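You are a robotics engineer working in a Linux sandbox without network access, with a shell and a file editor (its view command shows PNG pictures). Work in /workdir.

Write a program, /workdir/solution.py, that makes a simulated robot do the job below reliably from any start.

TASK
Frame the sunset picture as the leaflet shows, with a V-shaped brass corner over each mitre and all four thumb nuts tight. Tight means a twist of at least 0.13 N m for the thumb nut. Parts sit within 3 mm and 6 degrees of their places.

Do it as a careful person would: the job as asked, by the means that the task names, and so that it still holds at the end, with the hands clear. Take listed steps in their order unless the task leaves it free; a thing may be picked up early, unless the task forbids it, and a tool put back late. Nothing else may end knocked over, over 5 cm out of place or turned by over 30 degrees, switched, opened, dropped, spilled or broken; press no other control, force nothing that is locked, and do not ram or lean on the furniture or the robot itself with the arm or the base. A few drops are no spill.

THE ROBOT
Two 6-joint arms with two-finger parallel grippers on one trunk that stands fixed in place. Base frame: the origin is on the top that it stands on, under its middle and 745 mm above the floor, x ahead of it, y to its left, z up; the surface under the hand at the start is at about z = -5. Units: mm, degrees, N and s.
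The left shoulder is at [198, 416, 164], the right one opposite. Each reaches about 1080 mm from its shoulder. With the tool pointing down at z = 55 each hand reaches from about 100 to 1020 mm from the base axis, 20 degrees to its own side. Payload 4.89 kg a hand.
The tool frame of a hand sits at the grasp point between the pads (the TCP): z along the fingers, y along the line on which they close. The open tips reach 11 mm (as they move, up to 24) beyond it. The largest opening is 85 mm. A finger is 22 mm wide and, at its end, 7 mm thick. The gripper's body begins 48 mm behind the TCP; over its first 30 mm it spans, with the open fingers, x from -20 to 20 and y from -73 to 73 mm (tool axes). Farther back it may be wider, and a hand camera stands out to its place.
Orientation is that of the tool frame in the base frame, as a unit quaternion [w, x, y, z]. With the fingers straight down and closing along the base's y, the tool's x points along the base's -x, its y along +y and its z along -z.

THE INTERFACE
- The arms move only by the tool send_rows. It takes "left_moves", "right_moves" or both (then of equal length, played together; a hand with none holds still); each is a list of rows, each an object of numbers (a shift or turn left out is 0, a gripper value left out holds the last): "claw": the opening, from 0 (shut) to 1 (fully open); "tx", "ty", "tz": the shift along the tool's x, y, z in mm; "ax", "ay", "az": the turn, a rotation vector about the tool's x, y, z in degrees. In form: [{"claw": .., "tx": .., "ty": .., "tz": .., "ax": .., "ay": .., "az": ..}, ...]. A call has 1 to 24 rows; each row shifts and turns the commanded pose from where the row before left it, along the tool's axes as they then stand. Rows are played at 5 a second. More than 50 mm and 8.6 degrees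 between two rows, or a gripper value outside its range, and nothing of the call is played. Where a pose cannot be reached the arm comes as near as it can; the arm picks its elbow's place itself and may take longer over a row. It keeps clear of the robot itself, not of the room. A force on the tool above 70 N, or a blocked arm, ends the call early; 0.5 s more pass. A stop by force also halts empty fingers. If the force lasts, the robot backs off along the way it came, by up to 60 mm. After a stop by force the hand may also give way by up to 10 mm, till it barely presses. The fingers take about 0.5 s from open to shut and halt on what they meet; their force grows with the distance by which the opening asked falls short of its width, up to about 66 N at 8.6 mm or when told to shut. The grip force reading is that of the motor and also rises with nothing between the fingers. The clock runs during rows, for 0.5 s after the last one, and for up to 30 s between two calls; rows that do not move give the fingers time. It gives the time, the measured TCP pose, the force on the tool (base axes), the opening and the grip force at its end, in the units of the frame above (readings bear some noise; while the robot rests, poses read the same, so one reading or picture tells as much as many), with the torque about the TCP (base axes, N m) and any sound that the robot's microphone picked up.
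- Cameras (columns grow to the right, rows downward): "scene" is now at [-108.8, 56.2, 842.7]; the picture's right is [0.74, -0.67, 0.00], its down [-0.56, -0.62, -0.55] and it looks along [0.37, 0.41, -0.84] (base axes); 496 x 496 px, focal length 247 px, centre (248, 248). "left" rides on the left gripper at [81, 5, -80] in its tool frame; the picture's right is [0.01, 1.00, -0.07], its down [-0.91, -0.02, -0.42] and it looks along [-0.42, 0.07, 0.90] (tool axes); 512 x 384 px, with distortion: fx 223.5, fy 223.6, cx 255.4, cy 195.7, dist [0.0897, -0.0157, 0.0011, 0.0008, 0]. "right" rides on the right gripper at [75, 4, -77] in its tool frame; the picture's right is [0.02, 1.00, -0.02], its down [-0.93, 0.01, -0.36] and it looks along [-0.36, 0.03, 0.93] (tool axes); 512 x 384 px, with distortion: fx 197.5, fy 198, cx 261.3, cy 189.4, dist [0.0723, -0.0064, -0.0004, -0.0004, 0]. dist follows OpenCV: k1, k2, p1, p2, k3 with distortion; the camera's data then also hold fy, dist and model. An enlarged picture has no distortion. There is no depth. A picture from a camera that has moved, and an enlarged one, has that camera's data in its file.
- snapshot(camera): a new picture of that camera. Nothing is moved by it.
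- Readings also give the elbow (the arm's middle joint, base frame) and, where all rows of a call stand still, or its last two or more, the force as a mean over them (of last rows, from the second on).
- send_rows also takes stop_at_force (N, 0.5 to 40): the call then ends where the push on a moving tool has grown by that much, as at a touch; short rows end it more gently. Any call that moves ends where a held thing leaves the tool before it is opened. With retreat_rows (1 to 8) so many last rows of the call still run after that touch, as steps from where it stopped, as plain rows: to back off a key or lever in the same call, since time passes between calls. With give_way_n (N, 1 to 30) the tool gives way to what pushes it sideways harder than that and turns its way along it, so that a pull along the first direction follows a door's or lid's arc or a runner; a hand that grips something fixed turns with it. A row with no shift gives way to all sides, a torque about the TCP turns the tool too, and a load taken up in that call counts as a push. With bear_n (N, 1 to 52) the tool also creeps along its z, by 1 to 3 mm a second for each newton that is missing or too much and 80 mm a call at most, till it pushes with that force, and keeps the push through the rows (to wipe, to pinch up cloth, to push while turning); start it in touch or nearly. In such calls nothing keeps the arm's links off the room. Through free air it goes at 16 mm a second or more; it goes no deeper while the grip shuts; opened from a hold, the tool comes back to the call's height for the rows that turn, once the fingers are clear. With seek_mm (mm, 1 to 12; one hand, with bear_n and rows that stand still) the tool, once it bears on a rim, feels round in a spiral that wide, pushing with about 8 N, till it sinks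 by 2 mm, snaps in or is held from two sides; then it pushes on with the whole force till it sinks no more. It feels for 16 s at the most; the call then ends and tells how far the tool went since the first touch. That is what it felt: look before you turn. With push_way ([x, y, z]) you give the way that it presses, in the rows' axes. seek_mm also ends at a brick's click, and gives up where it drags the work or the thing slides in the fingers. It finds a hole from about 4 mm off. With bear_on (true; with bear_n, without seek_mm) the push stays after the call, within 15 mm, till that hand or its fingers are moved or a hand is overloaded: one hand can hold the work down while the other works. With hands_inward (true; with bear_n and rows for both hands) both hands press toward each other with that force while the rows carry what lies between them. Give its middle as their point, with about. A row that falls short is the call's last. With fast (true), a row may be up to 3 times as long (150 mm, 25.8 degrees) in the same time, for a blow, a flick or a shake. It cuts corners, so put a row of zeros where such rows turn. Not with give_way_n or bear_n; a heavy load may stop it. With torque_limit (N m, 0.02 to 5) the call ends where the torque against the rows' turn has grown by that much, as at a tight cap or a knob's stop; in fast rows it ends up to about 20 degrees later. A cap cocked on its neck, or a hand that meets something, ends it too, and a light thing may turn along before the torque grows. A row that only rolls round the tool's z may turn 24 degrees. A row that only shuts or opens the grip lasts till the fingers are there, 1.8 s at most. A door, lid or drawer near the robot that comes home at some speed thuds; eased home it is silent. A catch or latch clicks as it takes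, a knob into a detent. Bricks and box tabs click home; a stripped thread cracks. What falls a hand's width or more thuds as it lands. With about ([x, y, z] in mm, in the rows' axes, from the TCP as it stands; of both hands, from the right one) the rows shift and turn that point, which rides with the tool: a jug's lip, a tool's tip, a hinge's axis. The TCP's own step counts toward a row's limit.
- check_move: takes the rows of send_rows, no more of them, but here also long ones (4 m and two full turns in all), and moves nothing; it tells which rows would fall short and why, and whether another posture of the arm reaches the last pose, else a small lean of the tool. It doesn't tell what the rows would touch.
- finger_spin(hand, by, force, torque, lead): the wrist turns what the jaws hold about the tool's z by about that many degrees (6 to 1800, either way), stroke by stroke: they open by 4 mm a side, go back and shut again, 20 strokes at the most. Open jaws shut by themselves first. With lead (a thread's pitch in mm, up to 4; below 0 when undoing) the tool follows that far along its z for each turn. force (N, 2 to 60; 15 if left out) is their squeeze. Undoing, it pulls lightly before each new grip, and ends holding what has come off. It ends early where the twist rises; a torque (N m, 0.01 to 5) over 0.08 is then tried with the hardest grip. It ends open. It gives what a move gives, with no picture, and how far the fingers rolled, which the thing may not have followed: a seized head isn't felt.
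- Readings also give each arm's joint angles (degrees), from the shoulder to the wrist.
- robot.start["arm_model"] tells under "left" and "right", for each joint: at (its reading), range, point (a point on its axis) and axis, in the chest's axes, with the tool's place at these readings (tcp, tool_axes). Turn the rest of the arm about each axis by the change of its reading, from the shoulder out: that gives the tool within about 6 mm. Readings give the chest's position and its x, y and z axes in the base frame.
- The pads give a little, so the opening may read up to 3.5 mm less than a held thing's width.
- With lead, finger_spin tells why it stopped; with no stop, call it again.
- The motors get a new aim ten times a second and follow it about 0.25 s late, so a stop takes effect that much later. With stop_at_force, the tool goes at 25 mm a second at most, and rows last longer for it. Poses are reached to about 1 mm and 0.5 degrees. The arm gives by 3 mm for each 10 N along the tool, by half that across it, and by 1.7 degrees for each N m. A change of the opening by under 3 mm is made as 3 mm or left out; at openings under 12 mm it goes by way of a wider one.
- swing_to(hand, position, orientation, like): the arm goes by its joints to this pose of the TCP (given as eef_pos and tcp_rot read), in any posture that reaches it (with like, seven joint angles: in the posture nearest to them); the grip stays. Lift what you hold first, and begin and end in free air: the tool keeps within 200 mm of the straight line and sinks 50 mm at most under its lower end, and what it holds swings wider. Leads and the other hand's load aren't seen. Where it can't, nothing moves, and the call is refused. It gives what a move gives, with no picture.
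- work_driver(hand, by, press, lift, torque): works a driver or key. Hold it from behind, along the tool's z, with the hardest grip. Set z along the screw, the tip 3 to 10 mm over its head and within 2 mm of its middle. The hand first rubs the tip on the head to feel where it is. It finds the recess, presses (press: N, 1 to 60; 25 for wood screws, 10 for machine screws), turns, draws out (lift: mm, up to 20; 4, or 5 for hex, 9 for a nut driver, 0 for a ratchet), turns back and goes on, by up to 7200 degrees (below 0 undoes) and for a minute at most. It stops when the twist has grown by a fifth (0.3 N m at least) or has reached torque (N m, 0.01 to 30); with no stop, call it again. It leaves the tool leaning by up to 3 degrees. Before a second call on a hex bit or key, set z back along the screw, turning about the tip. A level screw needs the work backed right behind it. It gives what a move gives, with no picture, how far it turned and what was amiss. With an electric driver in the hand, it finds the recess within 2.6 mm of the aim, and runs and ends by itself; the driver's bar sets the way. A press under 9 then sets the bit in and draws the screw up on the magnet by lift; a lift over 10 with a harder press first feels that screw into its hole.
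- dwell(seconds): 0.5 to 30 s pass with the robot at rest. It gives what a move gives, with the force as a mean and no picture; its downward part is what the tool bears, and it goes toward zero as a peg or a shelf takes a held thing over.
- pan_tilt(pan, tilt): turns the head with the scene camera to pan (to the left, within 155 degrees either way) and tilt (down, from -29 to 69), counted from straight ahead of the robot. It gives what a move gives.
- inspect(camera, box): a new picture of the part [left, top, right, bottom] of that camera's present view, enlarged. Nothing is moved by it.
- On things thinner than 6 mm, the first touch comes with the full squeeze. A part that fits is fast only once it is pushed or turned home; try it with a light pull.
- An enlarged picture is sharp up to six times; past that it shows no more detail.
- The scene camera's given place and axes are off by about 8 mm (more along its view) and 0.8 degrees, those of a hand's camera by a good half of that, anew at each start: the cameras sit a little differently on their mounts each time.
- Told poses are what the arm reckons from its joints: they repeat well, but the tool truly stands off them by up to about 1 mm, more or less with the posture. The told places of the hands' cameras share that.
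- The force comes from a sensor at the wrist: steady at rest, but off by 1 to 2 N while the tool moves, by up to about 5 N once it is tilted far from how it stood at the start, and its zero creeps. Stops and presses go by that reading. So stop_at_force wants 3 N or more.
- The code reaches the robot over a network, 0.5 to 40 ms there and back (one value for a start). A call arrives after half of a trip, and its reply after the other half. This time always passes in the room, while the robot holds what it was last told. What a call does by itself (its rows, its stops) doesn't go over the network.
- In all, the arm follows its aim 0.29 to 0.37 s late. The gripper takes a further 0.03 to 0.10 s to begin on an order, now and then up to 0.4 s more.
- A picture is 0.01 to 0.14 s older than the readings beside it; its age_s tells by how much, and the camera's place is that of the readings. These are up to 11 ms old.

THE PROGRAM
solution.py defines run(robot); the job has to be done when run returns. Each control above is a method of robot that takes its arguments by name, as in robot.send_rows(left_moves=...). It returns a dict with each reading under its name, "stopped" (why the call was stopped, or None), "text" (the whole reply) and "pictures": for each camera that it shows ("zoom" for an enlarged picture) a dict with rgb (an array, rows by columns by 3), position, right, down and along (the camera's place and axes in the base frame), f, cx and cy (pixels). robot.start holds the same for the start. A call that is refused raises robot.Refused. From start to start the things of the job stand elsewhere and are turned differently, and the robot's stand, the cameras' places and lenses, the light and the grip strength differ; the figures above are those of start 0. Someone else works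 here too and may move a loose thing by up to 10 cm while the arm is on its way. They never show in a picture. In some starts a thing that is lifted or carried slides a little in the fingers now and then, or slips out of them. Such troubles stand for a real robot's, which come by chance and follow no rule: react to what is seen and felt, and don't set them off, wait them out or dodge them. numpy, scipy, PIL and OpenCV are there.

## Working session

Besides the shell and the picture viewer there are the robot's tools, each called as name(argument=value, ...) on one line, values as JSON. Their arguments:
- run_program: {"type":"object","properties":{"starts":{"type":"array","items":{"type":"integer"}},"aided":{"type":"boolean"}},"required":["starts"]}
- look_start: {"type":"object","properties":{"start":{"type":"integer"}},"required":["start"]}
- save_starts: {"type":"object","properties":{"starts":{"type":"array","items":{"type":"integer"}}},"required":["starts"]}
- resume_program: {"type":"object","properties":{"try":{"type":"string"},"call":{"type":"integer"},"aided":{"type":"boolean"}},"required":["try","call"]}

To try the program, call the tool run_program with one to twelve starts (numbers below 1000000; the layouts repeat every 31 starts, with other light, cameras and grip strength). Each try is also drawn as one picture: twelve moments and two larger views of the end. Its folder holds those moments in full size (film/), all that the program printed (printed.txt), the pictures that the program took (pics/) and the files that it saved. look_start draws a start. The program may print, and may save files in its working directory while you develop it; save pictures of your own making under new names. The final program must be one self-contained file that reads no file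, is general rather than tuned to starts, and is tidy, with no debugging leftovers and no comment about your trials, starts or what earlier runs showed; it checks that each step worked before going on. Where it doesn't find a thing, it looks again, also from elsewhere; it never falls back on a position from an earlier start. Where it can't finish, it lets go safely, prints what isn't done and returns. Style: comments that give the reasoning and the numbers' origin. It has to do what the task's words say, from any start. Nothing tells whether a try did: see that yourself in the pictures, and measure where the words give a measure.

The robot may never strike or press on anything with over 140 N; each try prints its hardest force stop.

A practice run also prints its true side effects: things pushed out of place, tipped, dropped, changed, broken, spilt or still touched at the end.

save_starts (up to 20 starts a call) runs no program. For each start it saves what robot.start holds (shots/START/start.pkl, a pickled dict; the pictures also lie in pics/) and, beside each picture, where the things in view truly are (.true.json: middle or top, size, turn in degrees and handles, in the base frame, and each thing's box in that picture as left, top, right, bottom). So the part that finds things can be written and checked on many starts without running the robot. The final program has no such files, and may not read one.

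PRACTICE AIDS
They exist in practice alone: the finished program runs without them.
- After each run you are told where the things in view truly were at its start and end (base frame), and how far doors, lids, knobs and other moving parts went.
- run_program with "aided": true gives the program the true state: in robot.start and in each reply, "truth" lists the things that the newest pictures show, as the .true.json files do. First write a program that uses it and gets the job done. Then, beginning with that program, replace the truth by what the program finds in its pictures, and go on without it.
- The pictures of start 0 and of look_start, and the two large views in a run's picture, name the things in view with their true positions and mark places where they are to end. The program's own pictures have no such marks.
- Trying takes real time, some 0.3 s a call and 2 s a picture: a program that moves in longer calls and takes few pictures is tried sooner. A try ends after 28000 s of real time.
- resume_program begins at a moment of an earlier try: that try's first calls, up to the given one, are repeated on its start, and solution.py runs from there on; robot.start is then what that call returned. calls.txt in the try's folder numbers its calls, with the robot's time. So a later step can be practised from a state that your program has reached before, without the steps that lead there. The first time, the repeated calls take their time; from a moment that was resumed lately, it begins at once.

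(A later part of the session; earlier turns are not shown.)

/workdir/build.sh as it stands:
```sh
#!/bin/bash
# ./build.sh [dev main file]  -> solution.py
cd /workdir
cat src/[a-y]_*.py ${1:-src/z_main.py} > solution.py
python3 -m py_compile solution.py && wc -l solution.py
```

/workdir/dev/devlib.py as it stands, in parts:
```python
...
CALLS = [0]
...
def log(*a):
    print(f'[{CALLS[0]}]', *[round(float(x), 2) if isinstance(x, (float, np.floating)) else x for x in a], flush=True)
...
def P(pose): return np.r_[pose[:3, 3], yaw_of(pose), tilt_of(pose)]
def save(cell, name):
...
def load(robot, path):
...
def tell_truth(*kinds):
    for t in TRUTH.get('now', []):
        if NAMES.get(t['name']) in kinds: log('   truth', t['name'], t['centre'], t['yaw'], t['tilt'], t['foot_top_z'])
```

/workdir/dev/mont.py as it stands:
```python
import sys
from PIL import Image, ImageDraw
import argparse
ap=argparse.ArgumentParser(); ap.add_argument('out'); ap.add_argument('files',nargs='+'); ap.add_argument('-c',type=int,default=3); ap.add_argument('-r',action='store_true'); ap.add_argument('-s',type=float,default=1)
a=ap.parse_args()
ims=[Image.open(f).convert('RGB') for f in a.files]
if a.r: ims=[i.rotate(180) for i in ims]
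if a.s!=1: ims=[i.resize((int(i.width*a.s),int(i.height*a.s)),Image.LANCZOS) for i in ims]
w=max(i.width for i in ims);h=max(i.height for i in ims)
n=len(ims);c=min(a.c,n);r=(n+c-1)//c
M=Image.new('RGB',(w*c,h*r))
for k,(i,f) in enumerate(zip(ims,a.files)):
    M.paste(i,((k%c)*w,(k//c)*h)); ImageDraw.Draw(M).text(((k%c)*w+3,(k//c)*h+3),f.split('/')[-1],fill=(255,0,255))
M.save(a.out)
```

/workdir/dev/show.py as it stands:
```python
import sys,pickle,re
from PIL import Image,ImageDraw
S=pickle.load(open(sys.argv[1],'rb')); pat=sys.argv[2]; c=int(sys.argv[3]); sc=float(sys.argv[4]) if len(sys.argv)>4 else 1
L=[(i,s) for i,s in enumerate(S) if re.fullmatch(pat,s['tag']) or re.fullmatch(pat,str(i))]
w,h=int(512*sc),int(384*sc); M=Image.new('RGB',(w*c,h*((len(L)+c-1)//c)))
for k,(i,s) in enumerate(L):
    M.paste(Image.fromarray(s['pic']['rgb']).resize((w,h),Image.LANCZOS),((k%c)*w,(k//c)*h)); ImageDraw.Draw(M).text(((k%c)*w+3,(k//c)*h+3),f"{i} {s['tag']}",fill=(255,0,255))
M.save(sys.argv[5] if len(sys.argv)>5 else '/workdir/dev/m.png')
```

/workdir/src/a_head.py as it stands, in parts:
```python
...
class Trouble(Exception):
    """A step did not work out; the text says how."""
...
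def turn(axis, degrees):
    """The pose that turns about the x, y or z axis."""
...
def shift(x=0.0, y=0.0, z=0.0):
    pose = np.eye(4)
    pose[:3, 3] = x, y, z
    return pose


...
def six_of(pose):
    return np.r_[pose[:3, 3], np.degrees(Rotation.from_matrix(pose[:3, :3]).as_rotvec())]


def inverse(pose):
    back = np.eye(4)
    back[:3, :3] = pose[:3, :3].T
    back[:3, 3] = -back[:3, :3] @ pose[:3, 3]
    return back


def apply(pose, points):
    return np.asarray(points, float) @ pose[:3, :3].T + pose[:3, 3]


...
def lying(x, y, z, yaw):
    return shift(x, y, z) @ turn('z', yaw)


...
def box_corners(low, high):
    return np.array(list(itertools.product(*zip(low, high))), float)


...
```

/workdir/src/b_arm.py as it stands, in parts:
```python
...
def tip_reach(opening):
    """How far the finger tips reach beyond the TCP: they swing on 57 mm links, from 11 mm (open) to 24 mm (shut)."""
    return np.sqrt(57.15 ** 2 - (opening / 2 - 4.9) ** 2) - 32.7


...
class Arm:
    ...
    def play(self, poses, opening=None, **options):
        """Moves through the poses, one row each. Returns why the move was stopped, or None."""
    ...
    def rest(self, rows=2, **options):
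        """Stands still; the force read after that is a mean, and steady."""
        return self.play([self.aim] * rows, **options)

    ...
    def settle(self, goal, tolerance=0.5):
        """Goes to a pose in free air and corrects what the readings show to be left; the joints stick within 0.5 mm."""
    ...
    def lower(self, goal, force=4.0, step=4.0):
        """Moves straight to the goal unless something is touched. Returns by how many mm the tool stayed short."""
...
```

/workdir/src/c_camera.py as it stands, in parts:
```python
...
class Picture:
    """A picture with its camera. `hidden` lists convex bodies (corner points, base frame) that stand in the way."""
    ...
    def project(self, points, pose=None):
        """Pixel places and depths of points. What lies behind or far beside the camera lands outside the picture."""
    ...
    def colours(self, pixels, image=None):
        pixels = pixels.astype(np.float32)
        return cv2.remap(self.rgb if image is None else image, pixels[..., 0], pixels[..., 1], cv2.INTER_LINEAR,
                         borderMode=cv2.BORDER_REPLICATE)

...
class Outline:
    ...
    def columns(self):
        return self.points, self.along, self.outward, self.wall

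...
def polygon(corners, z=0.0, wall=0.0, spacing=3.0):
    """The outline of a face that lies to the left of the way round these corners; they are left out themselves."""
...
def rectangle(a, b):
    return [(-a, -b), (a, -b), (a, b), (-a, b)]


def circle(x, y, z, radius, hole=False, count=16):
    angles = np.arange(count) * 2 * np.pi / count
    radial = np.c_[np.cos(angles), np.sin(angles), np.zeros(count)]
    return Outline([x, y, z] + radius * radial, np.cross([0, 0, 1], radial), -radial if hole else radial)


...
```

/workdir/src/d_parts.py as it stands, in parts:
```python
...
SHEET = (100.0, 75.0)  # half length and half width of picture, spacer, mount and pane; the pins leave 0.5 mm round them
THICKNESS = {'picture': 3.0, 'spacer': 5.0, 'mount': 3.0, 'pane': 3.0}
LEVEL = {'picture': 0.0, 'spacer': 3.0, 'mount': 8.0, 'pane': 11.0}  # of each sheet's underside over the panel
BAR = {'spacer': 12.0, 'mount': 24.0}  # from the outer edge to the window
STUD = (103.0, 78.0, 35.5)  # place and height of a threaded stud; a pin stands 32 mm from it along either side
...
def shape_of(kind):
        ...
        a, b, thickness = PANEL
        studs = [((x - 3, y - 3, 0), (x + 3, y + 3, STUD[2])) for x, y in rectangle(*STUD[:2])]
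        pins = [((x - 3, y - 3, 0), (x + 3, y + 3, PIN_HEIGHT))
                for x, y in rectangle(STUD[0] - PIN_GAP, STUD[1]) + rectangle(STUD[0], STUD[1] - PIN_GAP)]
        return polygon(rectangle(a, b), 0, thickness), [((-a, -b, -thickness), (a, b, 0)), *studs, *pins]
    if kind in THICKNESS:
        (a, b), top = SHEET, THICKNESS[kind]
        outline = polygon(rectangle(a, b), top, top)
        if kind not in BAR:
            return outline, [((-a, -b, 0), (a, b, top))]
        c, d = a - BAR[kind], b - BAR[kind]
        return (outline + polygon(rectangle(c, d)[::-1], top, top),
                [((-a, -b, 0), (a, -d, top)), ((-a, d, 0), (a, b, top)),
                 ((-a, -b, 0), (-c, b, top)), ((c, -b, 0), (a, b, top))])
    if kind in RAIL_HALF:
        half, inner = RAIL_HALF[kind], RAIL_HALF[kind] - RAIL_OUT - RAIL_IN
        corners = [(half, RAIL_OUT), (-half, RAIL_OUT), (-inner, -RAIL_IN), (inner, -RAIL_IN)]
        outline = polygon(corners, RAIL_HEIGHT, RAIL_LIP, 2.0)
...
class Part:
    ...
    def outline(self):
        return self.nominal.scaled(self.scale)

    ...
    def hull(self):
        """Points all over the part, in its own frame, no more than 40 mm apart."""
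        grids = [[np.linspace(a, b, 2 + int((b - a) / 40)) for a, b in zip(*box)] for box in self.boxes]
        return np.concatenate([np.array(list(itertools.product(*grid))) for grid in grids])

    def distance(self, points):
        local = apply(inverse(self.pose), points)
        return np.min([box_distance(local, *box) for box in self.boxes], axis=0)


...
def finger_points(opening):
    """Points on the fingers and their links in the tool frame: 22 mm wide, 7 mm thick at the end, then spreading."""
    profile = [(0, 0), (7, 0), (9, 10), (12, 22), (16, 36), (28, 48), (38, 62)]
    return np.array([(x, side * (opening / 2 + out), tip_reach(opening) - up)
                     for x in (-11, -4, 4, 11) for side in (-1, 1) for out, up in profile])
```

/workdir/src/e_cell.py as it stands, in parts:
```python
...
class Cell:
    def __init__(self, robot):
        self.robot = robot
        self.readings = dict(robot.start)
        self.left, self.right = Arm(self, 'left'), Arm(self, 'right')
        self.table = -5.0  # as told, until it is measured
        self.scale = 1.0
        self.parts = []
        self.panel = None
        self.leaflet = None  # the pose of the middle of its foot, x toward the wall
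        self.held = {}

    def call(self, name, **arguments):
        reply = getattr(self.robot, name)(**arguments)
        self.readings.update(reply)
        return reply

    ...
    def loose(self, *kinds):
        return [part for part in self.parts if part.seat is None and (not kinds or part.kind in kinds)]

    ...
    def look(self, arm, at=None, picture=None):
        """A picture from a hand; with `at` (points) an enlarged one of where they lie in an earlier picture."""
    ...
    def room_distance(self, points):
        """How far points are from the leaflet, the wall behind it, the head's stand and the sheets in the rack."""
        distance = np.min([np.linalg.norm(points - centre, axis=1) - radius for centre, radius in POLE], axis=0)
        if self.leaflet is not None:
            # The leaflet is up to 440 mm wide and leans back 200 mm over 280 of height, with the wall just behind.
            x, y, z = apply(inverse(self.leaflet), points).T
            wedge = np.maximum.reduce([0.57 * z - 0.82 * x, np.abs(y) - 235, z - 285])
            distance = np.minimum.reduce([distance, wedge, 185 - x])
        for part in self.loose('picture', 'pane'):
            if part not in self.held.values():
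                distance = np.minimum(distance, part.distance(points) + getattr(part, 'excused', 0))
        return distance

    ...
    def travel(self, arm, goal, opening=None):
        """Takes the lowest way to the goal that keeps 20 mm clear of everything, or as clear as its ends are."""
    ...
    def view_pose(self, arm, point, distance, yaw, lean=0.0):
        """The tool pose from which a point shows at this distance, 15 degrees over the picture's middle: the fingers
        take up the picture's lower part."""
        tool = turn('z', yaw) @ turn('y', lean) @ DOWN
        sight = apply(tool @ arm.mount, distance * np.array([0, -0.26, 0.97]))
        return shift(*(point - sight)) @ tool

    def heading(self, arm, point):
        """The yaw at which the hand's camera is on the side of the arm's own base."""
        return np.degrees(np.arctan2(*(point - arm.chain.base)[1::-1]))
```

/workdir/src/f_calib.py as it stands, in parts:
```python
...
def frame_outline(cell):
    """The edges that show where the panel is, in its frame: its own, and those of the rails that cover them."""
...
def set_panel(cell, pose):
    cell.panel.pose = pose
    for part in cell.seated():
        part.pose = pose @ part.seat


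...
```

View /workdir/dev/m.png

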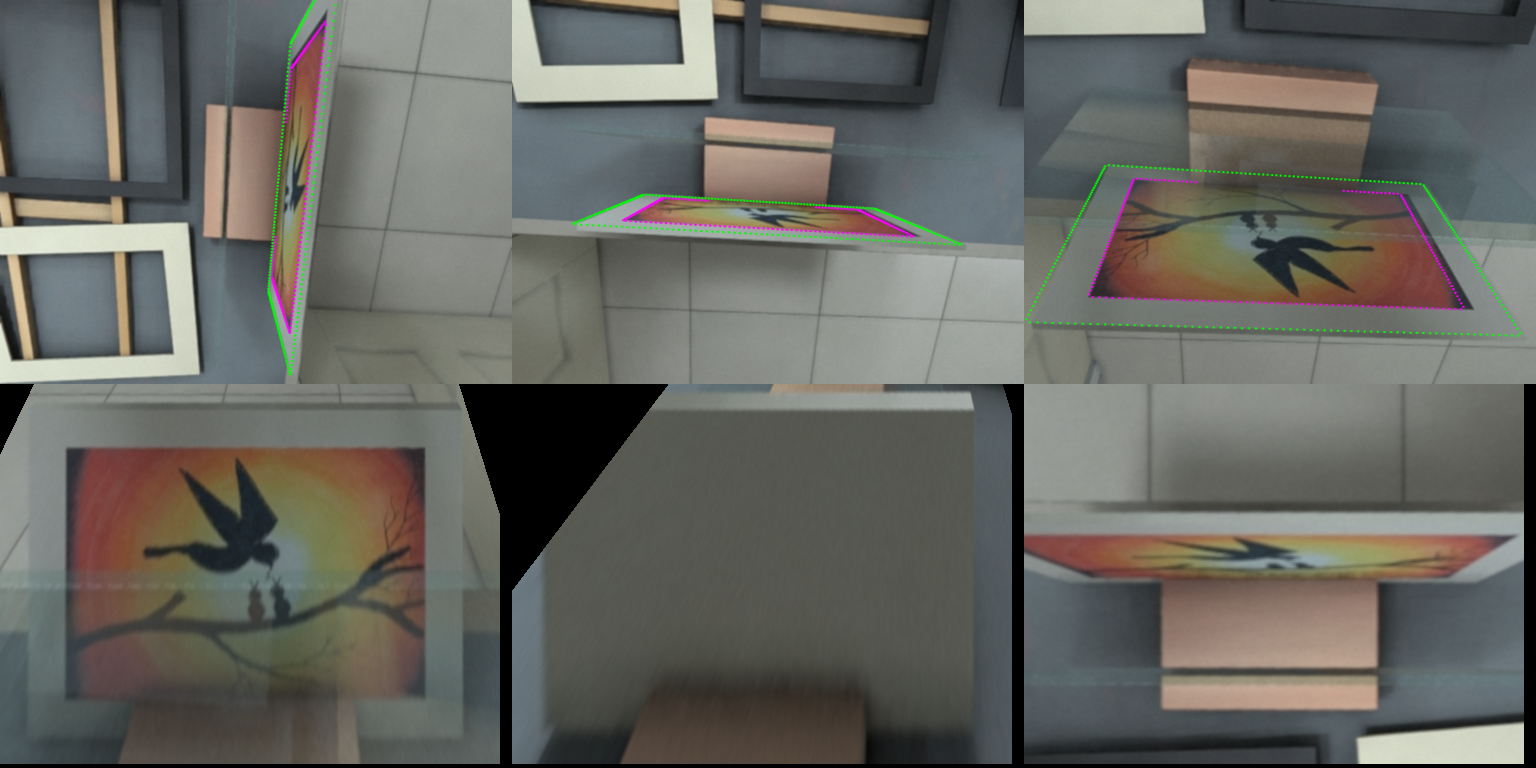

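```bash
cd /workdir
python3 - <<'E'
import re
p='/workdir/src/d_parts.py'; t=open(p).read()
t=t.replace("BAR = {'spacer'","PRINT = (83.0, 58.0)  # the sunset, inside the picture's white margin\nRACK_HALF, RACK_HEIGHT, SLOT_GAP = 50.0, 26.0, 45.0  # the rack in which picture and pane stand\nBAR = {'spacer'")
t=t.replace("""        if kind not in BAR:
            return outline,""","""        if kind == 'picture':
            outline += polygon(rectangle(*PRINT)[::-1], top)
        if kind not in BAR:
            return outline,""")
open(p,'w').write(t)
p='/workdir/src/e_cell.py'; t=open(p).read()
t=t.replace("part.distance(points) + getattr(part, 'excused', 0))","part.distance(points))")
t=t.replace("            if part not in self.held.values():\n","            if part is not self.part:\n")
t=t.replace("        self.held = {}\n","        self.part = None  # the one that is being handled\n")
open(p,'w').write(t)
E
cat > src/g_sheets.py <<'E'
# ---------------------------------------------------------------------------------------------------------------------
# Picture and pane. They stand upright and can only be held by their top edge, but the gripper is too thick to lay them
# flat. So the foot is set down against the far pins, and the sheet is let down leaning on the lower finger.

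LEAN = 55.0  # degrees from the level; the wrist then stays well over the table
BITE = 18.0  # of the fingers over the top edge
OVERHANG = 58.0  # of the sheet's end toward the camera, which stands 75 to 81 out and so sees the foot's corner


def edge_grip(part, end, overhang=OVERHANG):
    """The tool's pose on a sheet's top (+y) edge, near its +x or -x end."""
    a, b = np.array(SHEET) * part.scale
    thickness = THICKNESS[part.kind] * part.scale
    return (shift(end * (a - overhang), b - BITE + tip_reach(thickness), thickness / 2)
            @ turn('x', 90) @ turn('z', 90 - 90 * end))


def leaning(part, seat, angle, gap):
    """A sheet's pose when it is tipped up about its -y edge, that edge being `gap` short of its place."""
    b = SHEET[1] * part.scale
    return seat @ shift(y=gap - b) @ turn('x', angle) @ shift(y=b)


def foot_corner(picture, tool, part, overhang):
    """How far the held sheet's foot ends from the tool's axis, and how clear that is (grey levels).

    The camera sees the sheet edge-on, as a strip of its thickness that ends at this corner."""
    thickness = THICKNESS[part.kind] * part.scale
    depth = tip_reach(thickness) - BITE + 2 * SHEET[1] * part.scale
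    xs, ys = np.arange(overhang - 30, overhang + 22, 0.25), np.arange(-14, 14.1, 0.25)
    grid = np.stack([*np.meshgrid(xs, ys), np.full((len(ys), len(xs)), depth)], -1)
    patch = picture.colours(picture.project(apply(tool, grid))[0])
    strip = cv2.blur(patch, (1, int(3 * thickness) | 1))
    beside = (strip[:-64] + strip[64:]) / 2  # 8 mm to either side
    contrast = (strip[32:-32] - beside)[8:-8]
    rise = np.linalg.norm(gaussian_filter1d(contrast, 3, axis=1), axis=2)
    before = cv2.blur(rise, (17, 1))[:, :-24]
    after = cv2.blur(rise, (17, 1))[:, 24:]
    row, column = np.unravel_index(np.argmax(before - 2 * after), before.shape)
    line = rise[row, column:column + 25]
    half = (before[row, column] + after[row, column]) / 2
    DEBUG.append(np.clip(patch, 0, 255).astype(np.uint8))
    return xs[column] + 0.25 * np.sum(line > half), before[row, column] - after[row, column]


def let_down(arm, part, seat):
    """Opens the fingers and lowers the leaning sheet on the lower one, which then draws out from under it."""
    length, thickness = 2 * SHEET[1] * part.scale, THICKNESS[part.kind] * part.scale
    opening = 38.0  # the upper finger then clears the sheet when it lies flat
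    way, normal = (np.array([0, np.cos(np.radians(angle)), np.sin(np.radians(angle))]) for angle in (LEAN, LEAN + 90))

    def tool_at(angle, gap, bite):
        edge = apply(leaning(part, np.eye(4), angle, gap), [0, length / 2, 0])
        place = edge + (tip_reach(opening) - bite) * way + opening / 2 * normal
        pose = inverse(seat) @ start
        pose[1:3, 3] = place[1:]
        return seat @ pose

    start = arm.aim
    arm.play([start] * 3, opening)
    first = LEAN - np.degrees((opening - thickness) / 2 / length)
    # The foot slides on to the far pins as the sheet comes down; the near edge passes the pins' tips at 10 degrees.
    arm.play([tool_at(angle, thickness * np.sin(np.radians(angle)), np.interp(angle, (7, 20, first), (6, 12, BITE - 2)))
              for angle in np.r_[np.linspace(first, 16, 9)[1:], 13, 11, 9, 7]])
    log('leaning', arm.force)
    short = arm.lower(tool_at(2, 0, 5), force=3, step=3)
    log('tip short', short, 'tip height', apply(inverse(seat) @ arm.pose, finger_points(opening))[:, 2].min())
    out = shift(*seat[:3, 1])[:3, 3]
    arm.play([shift(*(k * out + [0, 0, 1])) @ arm.aim for k in (0, 2, 4, 6, 8, 10)])
    arm.line(arm.aim @ shift(z=-50))


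def lay_sheet(cell, arm, part):
    s = cell.scale
    flips = [np.eye(4)] + [shift(z=THICKNESS['pane'] * s) @ turn('y', 180)] * (part.kind == 'pane')
    plans = []
    for flip, end, yaw in itertools.product(flips, (1, -1), (0, 180)):
        grip, seat = edge_grip(part, end), lying(0, 0, LEVEL[part.kind] * s, yaw)
        place = cell.panel.pose @ seat
        poses = [part.pose @ flip @ grip, *(leaning(part, place, angle, 3) @ grip for angle in (90, LEAN))]
        poses.append(shift(*(apply(place, [0, SHEET[1] * s, 0]) - apply(poses[-1], [0, 0, 24]))) @ poses[-1])
        eases = [cell.ease(arm, pose) for pose in poses]
        log(end, yaw, np.round(eases))
        plans.append((min(eases) + 0.01 * np.mean(eases), flip, end, seat))
    ease, flip, end, seat = max(plans, key=lambda plan: plan[0])
    if ease < 0:
        raise Trouble(f'the {part.kind} cannot be brought to the panel')
    part.pose = part.pose @ flip
    grip = edge_grip(part, end)
    tool = part.pose @ grip
    cell.travel(arm, shift(z=BITE + 25) @ tool, opening=30)
    arm.lower(tool, force=5, step=5)
    arm.grip(0)
    log('opening', arm.opening, arm.force)
    arm.rise(35, 8)
    arm.load = apply(inverse(grip), part.hull())
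    log('opening', arm.opening, arm.force)

    gap = 12 * s + 1.5 * s
    upright = leaning(part, cell.panel.pose @ seat, 90, gap) @ grip
    cell.travel(arm, shift(z=45) @ upright)
    arm.rest(1)
    picture = cell.look(arm)
    corner = apply(arm.pose @ inverse(grip), [end * SHEET[0] * s, -SHEET[1] * s, 0])
    zoom = cell.look(arm, corner + box_corners((-25, -25, 0), (25, 25, 0)), picture)
    overhang, clear = foot_corner(zoom, arm.pose, part, OVERHANG)
    log('overhang', overhang, clear)
    pose, share, count = fit_pose([picture], frame_outline(cell), cell.panel.pose, (3, 3, 1e-3, 1e-3, 1e-3, 1.5))
    log('panel', six_of(inverse(cell.panel.pose) @ pose), share, count)
    set_panel(cell, pose)
    grip = edge_grip(part, end, overhang)
    place = cell.panel.pose @ seat
    gap = THICKNESS[part.kind] * s * np.sin(np.radians(LEAN)) + 1
    goal = leaning(part, place, LEAN, gap) @ grip
    arm.play([shift(z=45) @ leaning(part, place, angle, gap + 12) @ grip for angle in np.linspace(90, LEAN, 7)[1:]])
    arm.settle(goal @ shift(z=-45))
    arm.line(goal @ shift(z=-10), 10)
    short = arm.lower(goal @ shift(z=4), force=3, step=2)
    log('foot short', short - 4, six_of(inverse(goal) @ arm.pose))
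    arm.load = np.zeros((0, 3))
    let_down(arm, part, place)
    part.seat, part.pose = seat, place
E
cat >> dev/devlib.py <<'E'
DEBUG = []
def draw(picture, outline=None, points=None, k=1, col=(255, 0, 255)):
    im = np.clip(picture.rgb, 0, 255).astype(np.uint8).copy()
    for pts, c in ((outline.points if outline is not None else None, col), (points, (0, 255, 0))):
        if pts is None: continue
        px, d = picture.project(np.asarray(pts, float))
        for p in px[d > 5]: cv2.circle(im, tuple(np.round(p * 8).astype(int)), 4, c, -1, cv2.LINE_AA, 3)
    return im
FITS = []
_fit_pose = fit_pose
def fit_pose(pictures, outline, pose, spread, reaches=(4, 2, 1), frame=None, hidden=()):
    r = _fit_pose(pictures, outline, pose, spread, reaches, frame, hidden)
    FITS.append(dict(call=CALLS[0], pictures=[dict(p.__dict__, rgb=p.rgb.astype(np.uint8)) for p in pictures], outline=outline.columns(), pose=pose, spread=spread, reaches=reaches, frame=frame, hidden=hidden, result=r))
    return r
def dump():
    pickle.dump(dict(fits=FITS, debug=DEBUG), open('fits.pkl', 'wb'))
def scene_shot(cell, points):
    d = cell.call('snapshot', camera='scene')['pictures']['scene']; p = Picture(d)
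    px = p.project(points)[0]; m = (px.min(0) + px.max(0)) / 2; h = max(42, (px.max(0) - px.min(0)).max() / 2 + 5); m = np.clip(m, h, 496 - h)
    cell.call('inspect', camera='scene', box=[int(v) for v in np.r_[m - h, m + h]])
E
cat > dev/m2.py <<'E'
def run(robot):
    cell=load(robot,'/workdir/runs/011_start27/state_calib.pkl')
    cell.part=None
    arm=cell.left
    try:
        part=cell.loose('picture')[0]; cell.part=part
        log(P(part.pose), part.pose[:3,1], part.pose[:3,2])
        lay_sheet(cell,arm,part)
        cell.travel(arm,cell.view_pose(arm,cell.panel.pose[:3,3],230,cell.heading(arm,cell.panel.pose[:3,3])),85)
        pic=cell.look(arm); tell_truth('picture','panel')
        pose,share,count=fit_pose([pic],frame_outline(cell),cell.panel.pose,(3,3,1e-3,1e-3,1e-3,1.5)); log('panel',six_of(inverse(cell.panel.pose)@pose),share,count); set_panel(cell,pose)
        pose,share,count=fit_pose([pic],part.outline,part.pose,(3,3,1e-3,1e-3,1e-3,1.5)); log('picture',six_of(inverse(part.pose)@pose),share,count)
        save(cell,'picture')
    except Exception: traceback.print_exc(file=__import__('sys').stdout)
    dump()
E
cat > dev/b.sh <<'E'
#!/bin/bash
cd /workdir; cat dev/devlib.py dev/$1.py > dev/_m.py; ./build.sh dev/_m.py
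E
chmod +x dev/b.sh; dev/b.sh m2; python3 - <<'E'
exec(open('/workdir/dev/off.py').read())
class R: start={}
cell=load(R,'/workdir/runs/011_start27/state_calib.pkl')
part=cell.loose('picture')[0]; print(part.pose); print(cell.left.pose, cell.left.joints)
print(edge_grip(part,1),edge_grip(part,-1))
E
```

```text
1055 solution.py
[[  1.     0.    -0.09 375.14]
 [ -0.09   0.    -1.   597.62]
 [  0.     1.     0.    86.  ]
 [  0.     0.     0.     1.  ]]
[[ -0.71   0.71   0.   339.  ]
 [  0.71   0.71   0.   140.6 ]
 [ -0.     0.    -1.    56.4 ]
 [  0.     0.     0.     1.  ]] [ 25.2   1.1 136.8 138.   90.1 -19.8]
[[ 1.    0.    0.   50.61]
 [ 0.    0.   -1.   87.81]
 [ 0.    1.    0.    1.63]
 [ 0.    0.    0.    1.  ]] [[ -1.    -0.     0.   -50.61]
 [  0.    -0.    -1.    87.81]
 [  0.    -1.     0.     1.63]
 [  0.     0.     0.     1.  ]]
```

resume_program(try="011_start27", call=22, aided=true)

```text
start 27: the program ran to its end; ended at 73 s after 25 calls; force stops 0; side effects: none; picture: runs/013_start27/film.png
truly, at the start (base frame, mm): frame back panel middle [340.0, 141.0, 24.0], turned -92.0 degrees; sunset picture middle [375.0, 596.0, 86.0], turned -5.0 degrees; black spacer middle [305.0, 403.0, 13.0], turned -93.0 degrees; cream window mount middle [495.0, 402.0, 12.0], turned -90.0 degrees; clear pane middle [371.0, 548.0, 86.0], turned -5.0 degrees; long frame rail middle [339.0, -29.0, 10.0], turned -6.0 degrees; short frame rail middle [307.0, -150.0, 10.0], turned -10.0 degrees; long frame rail middle [329.0, -95.0, 10.0], turned -7.0 degrees; short frame rail middle [47.0, -178.0, 10.0], turned 61.0 degrees; brass corner middle [198.0, -243.0, 12.0], turned 79.0 degrees; brass corner middle [275.0, -250.0, 12.0],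 turned 96.0 degrees; brass corner middle [357.0, -249.0, 12.0], turned 92.0 degrees; brass corner middle [439.0, -255.0, 12.0], turned -83.0 degrees; thumb nut middle [165.0, -2.0, 5.0], turned 77.0 degrees; thumb nut middle [509.0, -19.0, 5.0], turned -178.0 degrees; thumb nut middle [493.0, -53.0, 5.0], turned 61.0 degrees
truly, at the end (base frame, mm): frame back panel middle [340.0, 141.0, 24.0], turned -93.0 degrees; sunset picture middle [340.0, 141.0, 14.0], turned -93.0 degrees; black spacer middle [305.0, 403.0, 13.0], turned -93.0 degrees; cream window mount middle [495.0, 402.0, 12.0], turned -90.0 degrees; clear pane middle [371.0, 548.0, 86.0], turned -5.0 degrees; long frame rail middle [339.0, -29.0, 10.0], turned -6.0 degrees; short frame rail middle [307.0, -150.0, 10.0], turned -10.0 degrees; long frame rail middle [329.0, -95.0, 10.0], turned -7.0 degrees; short frame rail middle [47.0, -178.0, 10.0], turned 61.0 degrees; brass corner middle [198.0, -243.0, 12.0], turned 79.0 degrees; brass corner middle [275.0, -250.0, 12.0], turned 96.0 degrees; brass corner middle [357.0, -249.0, 12.0], turned 92.0 degrees; brass corner middle [439.0, -255.0, 12.0], turned -83.0 degrees; thumb nut middle [165.0, -2.0, 5.0], turned 77.0 degrees; thumb nut middle [509.0, -19.0, 5.0], turned -178.0 degrees; thumb nut middle [493.0, -53.0, 5.0], turned 61.0 degrees
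[22] [375.14 597.62  86.    -5.    90.  ] [0. 0. 1.] [-0.09 -1.    0.  ]
[22] 1 0 [30 30 30 30]
[22] 1 180 [30. 30. 19.  2.]
[22] -1 0 [30 30 30 30]
[22] -1 180 [30. 30. 30.  2.]
[26] opening 3.3 [0.  0.  1.1]
[27] opening 3.3 [ 1.  -0.3 -2.2]
[31] overhang 57.75 47.03
[31] panel [ 0.26 -0.28 -0.   -0.   -0.    0.07] 0.98 195
[40] foot short -0.11 [-0.23  0.18  0.11 -0.16 -0.11 -0.13]
[42] leaning [-0.7 -2.  -1.6]
[43] tip short 1.73 tip height -0.74
[47]    truth frame back panel [340.0, 141.0, 24.0] -93.0 0 [-2.0, 50.0]
[47]    truth sunset picture [340.0, 141.0, 14.0] -93.0 0 [12.0, 16.0]
[47] panel [-0.36 -0.08 -0.    0.   -0.   -0.07] 0.95 236
[47] picture [-0.18  0.14 -0.   -0.   -0.   -0.42] 1.0 397
[47] SAVED picture
```

View /workdir/runs/013_start27/film.png

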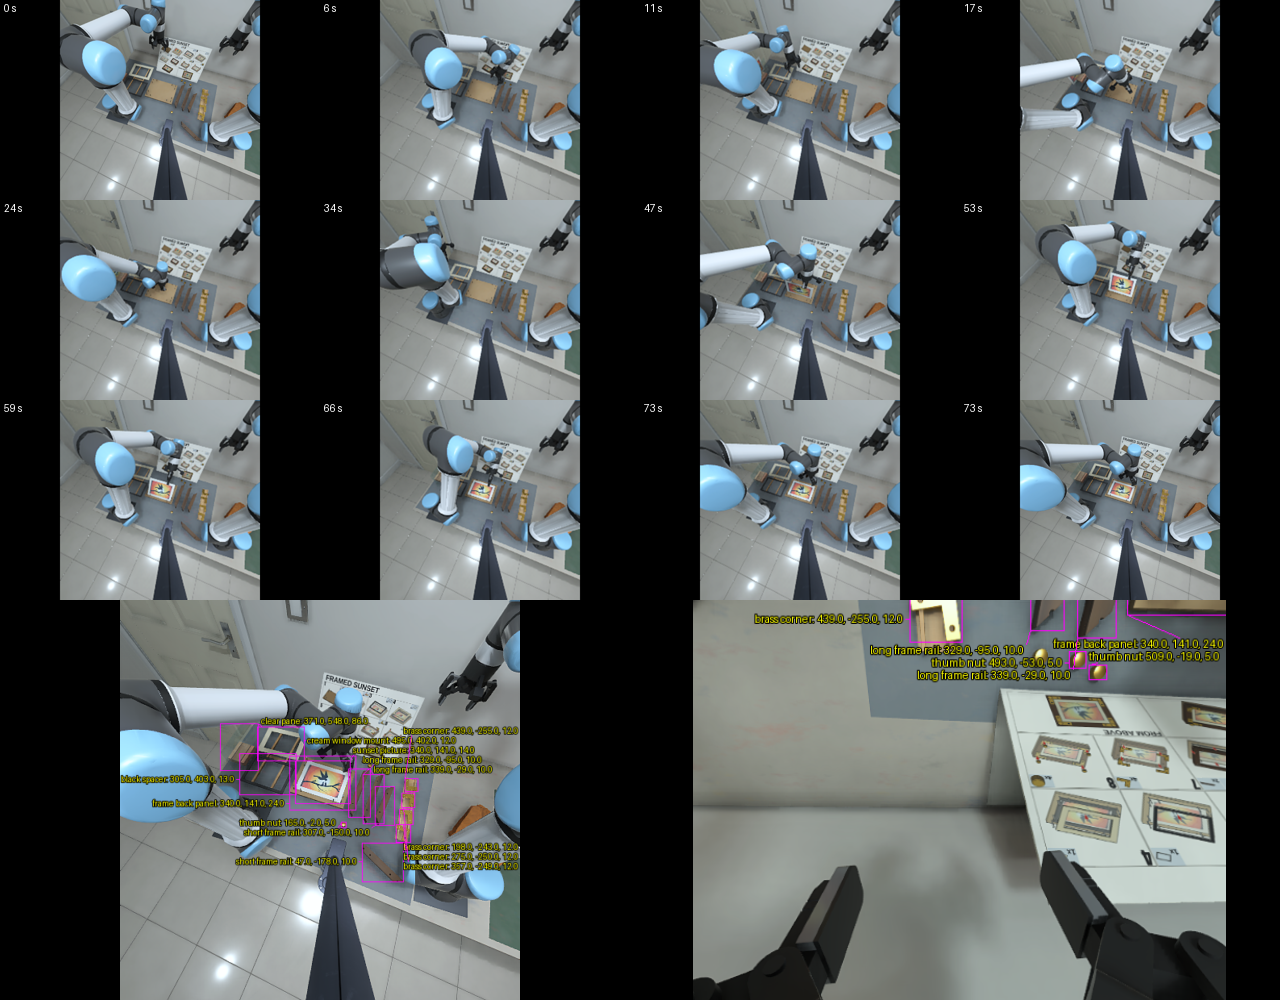

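```bash
cd /workdir && cat runs/013_start27/calls.txt | tail -27; ls runs/013_start27/pics; python3 dev/mont.py dev/m.png runs/013_start27/pics/0[1-9]*.png runs/013_start27/pics/00[1-9]*.png -c 3
```

```text
21 27.1 s send_rows
22 28.2 s send_rows
23 33.8 s send_rows
24 35.7 s send_rows
25 38.2 s send_rows
26 39.5 s send_rows
27 41.2 s send_rows
28 46.8 s send_rows
29 47.7 s send_rows
30 47.7 s snapshot
31 47.8 s inspect
32 49.7 s send_rows
33 50.6 s send_rows
34 51.5 s send_rows
35 52.8 s send_rows
36 53.6 s send_rows
37 54.9 s send_rows
38 55.8 s send_rows
39 57.3 s send_rows
40 59.5 s send_rows
41 61.0 s send_rows
42 64.0 s send_rows
43 65.9 s send_rows
44 67.8 s send_rows
45 68.8 s send_rows
46 73.0 s send_rows
47 73.0 s snapshot
038_left.json
038_left.png
039_zoom.json
039_zoom.png
059_left.json
059_left.pngTraceback (most recent call last):
  File "/workdir/dev/mont.py", line 6, in <module>
    ims=[Image.open(f).convert('RGB') for f in a.files]
         ~~~~~~~~~~^^^
    fp = builtins.open(filename, "rb")
FileNotFoundError: [Errno 2] No such file or directory: 'runs/013_start27/pics/00[1-9]*.png'
```

View /workdir/dev/m.png

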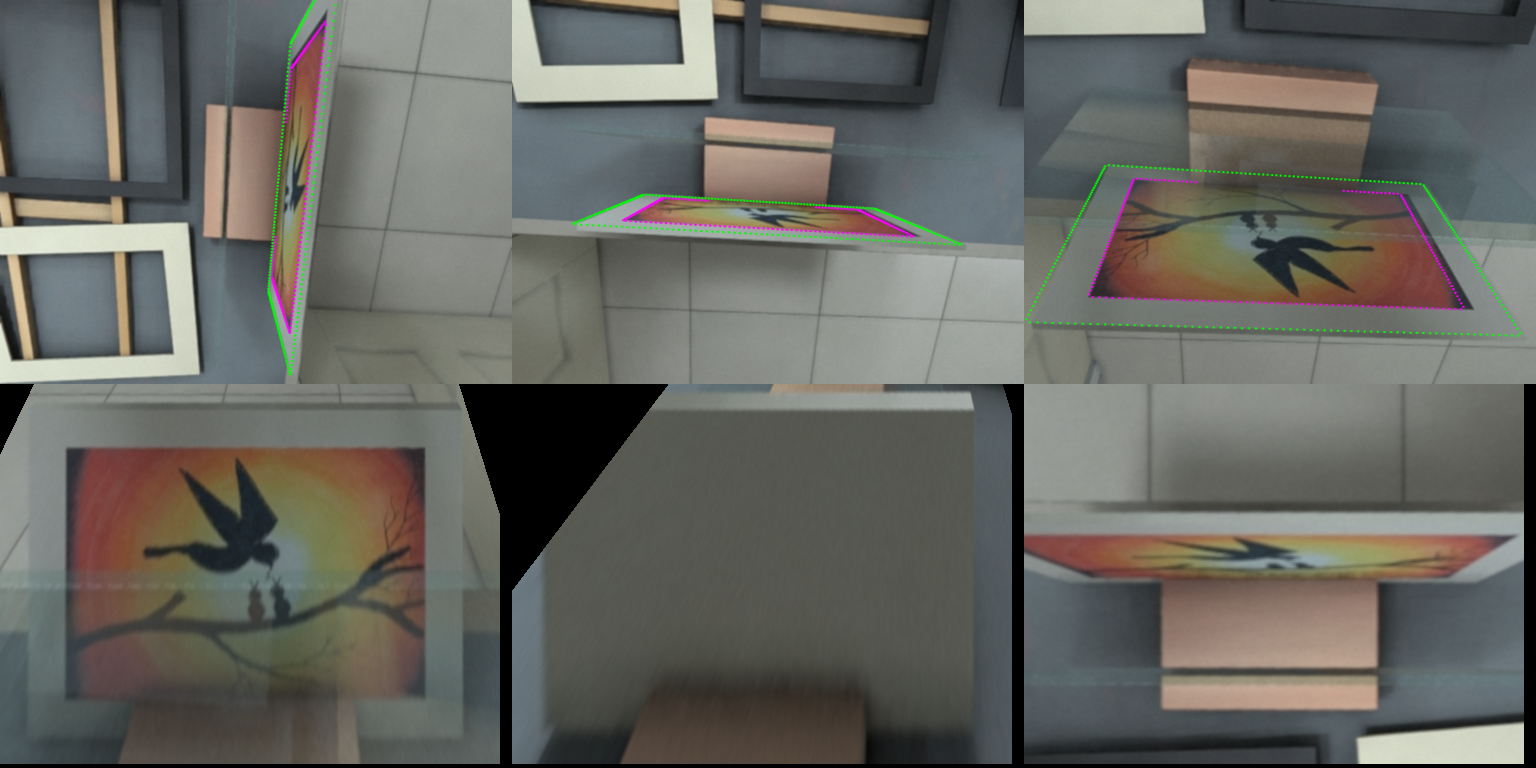

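```bash
cd /workdir && python3 dev/show.py runs/009_start27/shots.pkl 'nut.*|corner.*|underz' 4 0.9 dev/m.png
```

```text
(no output)
```

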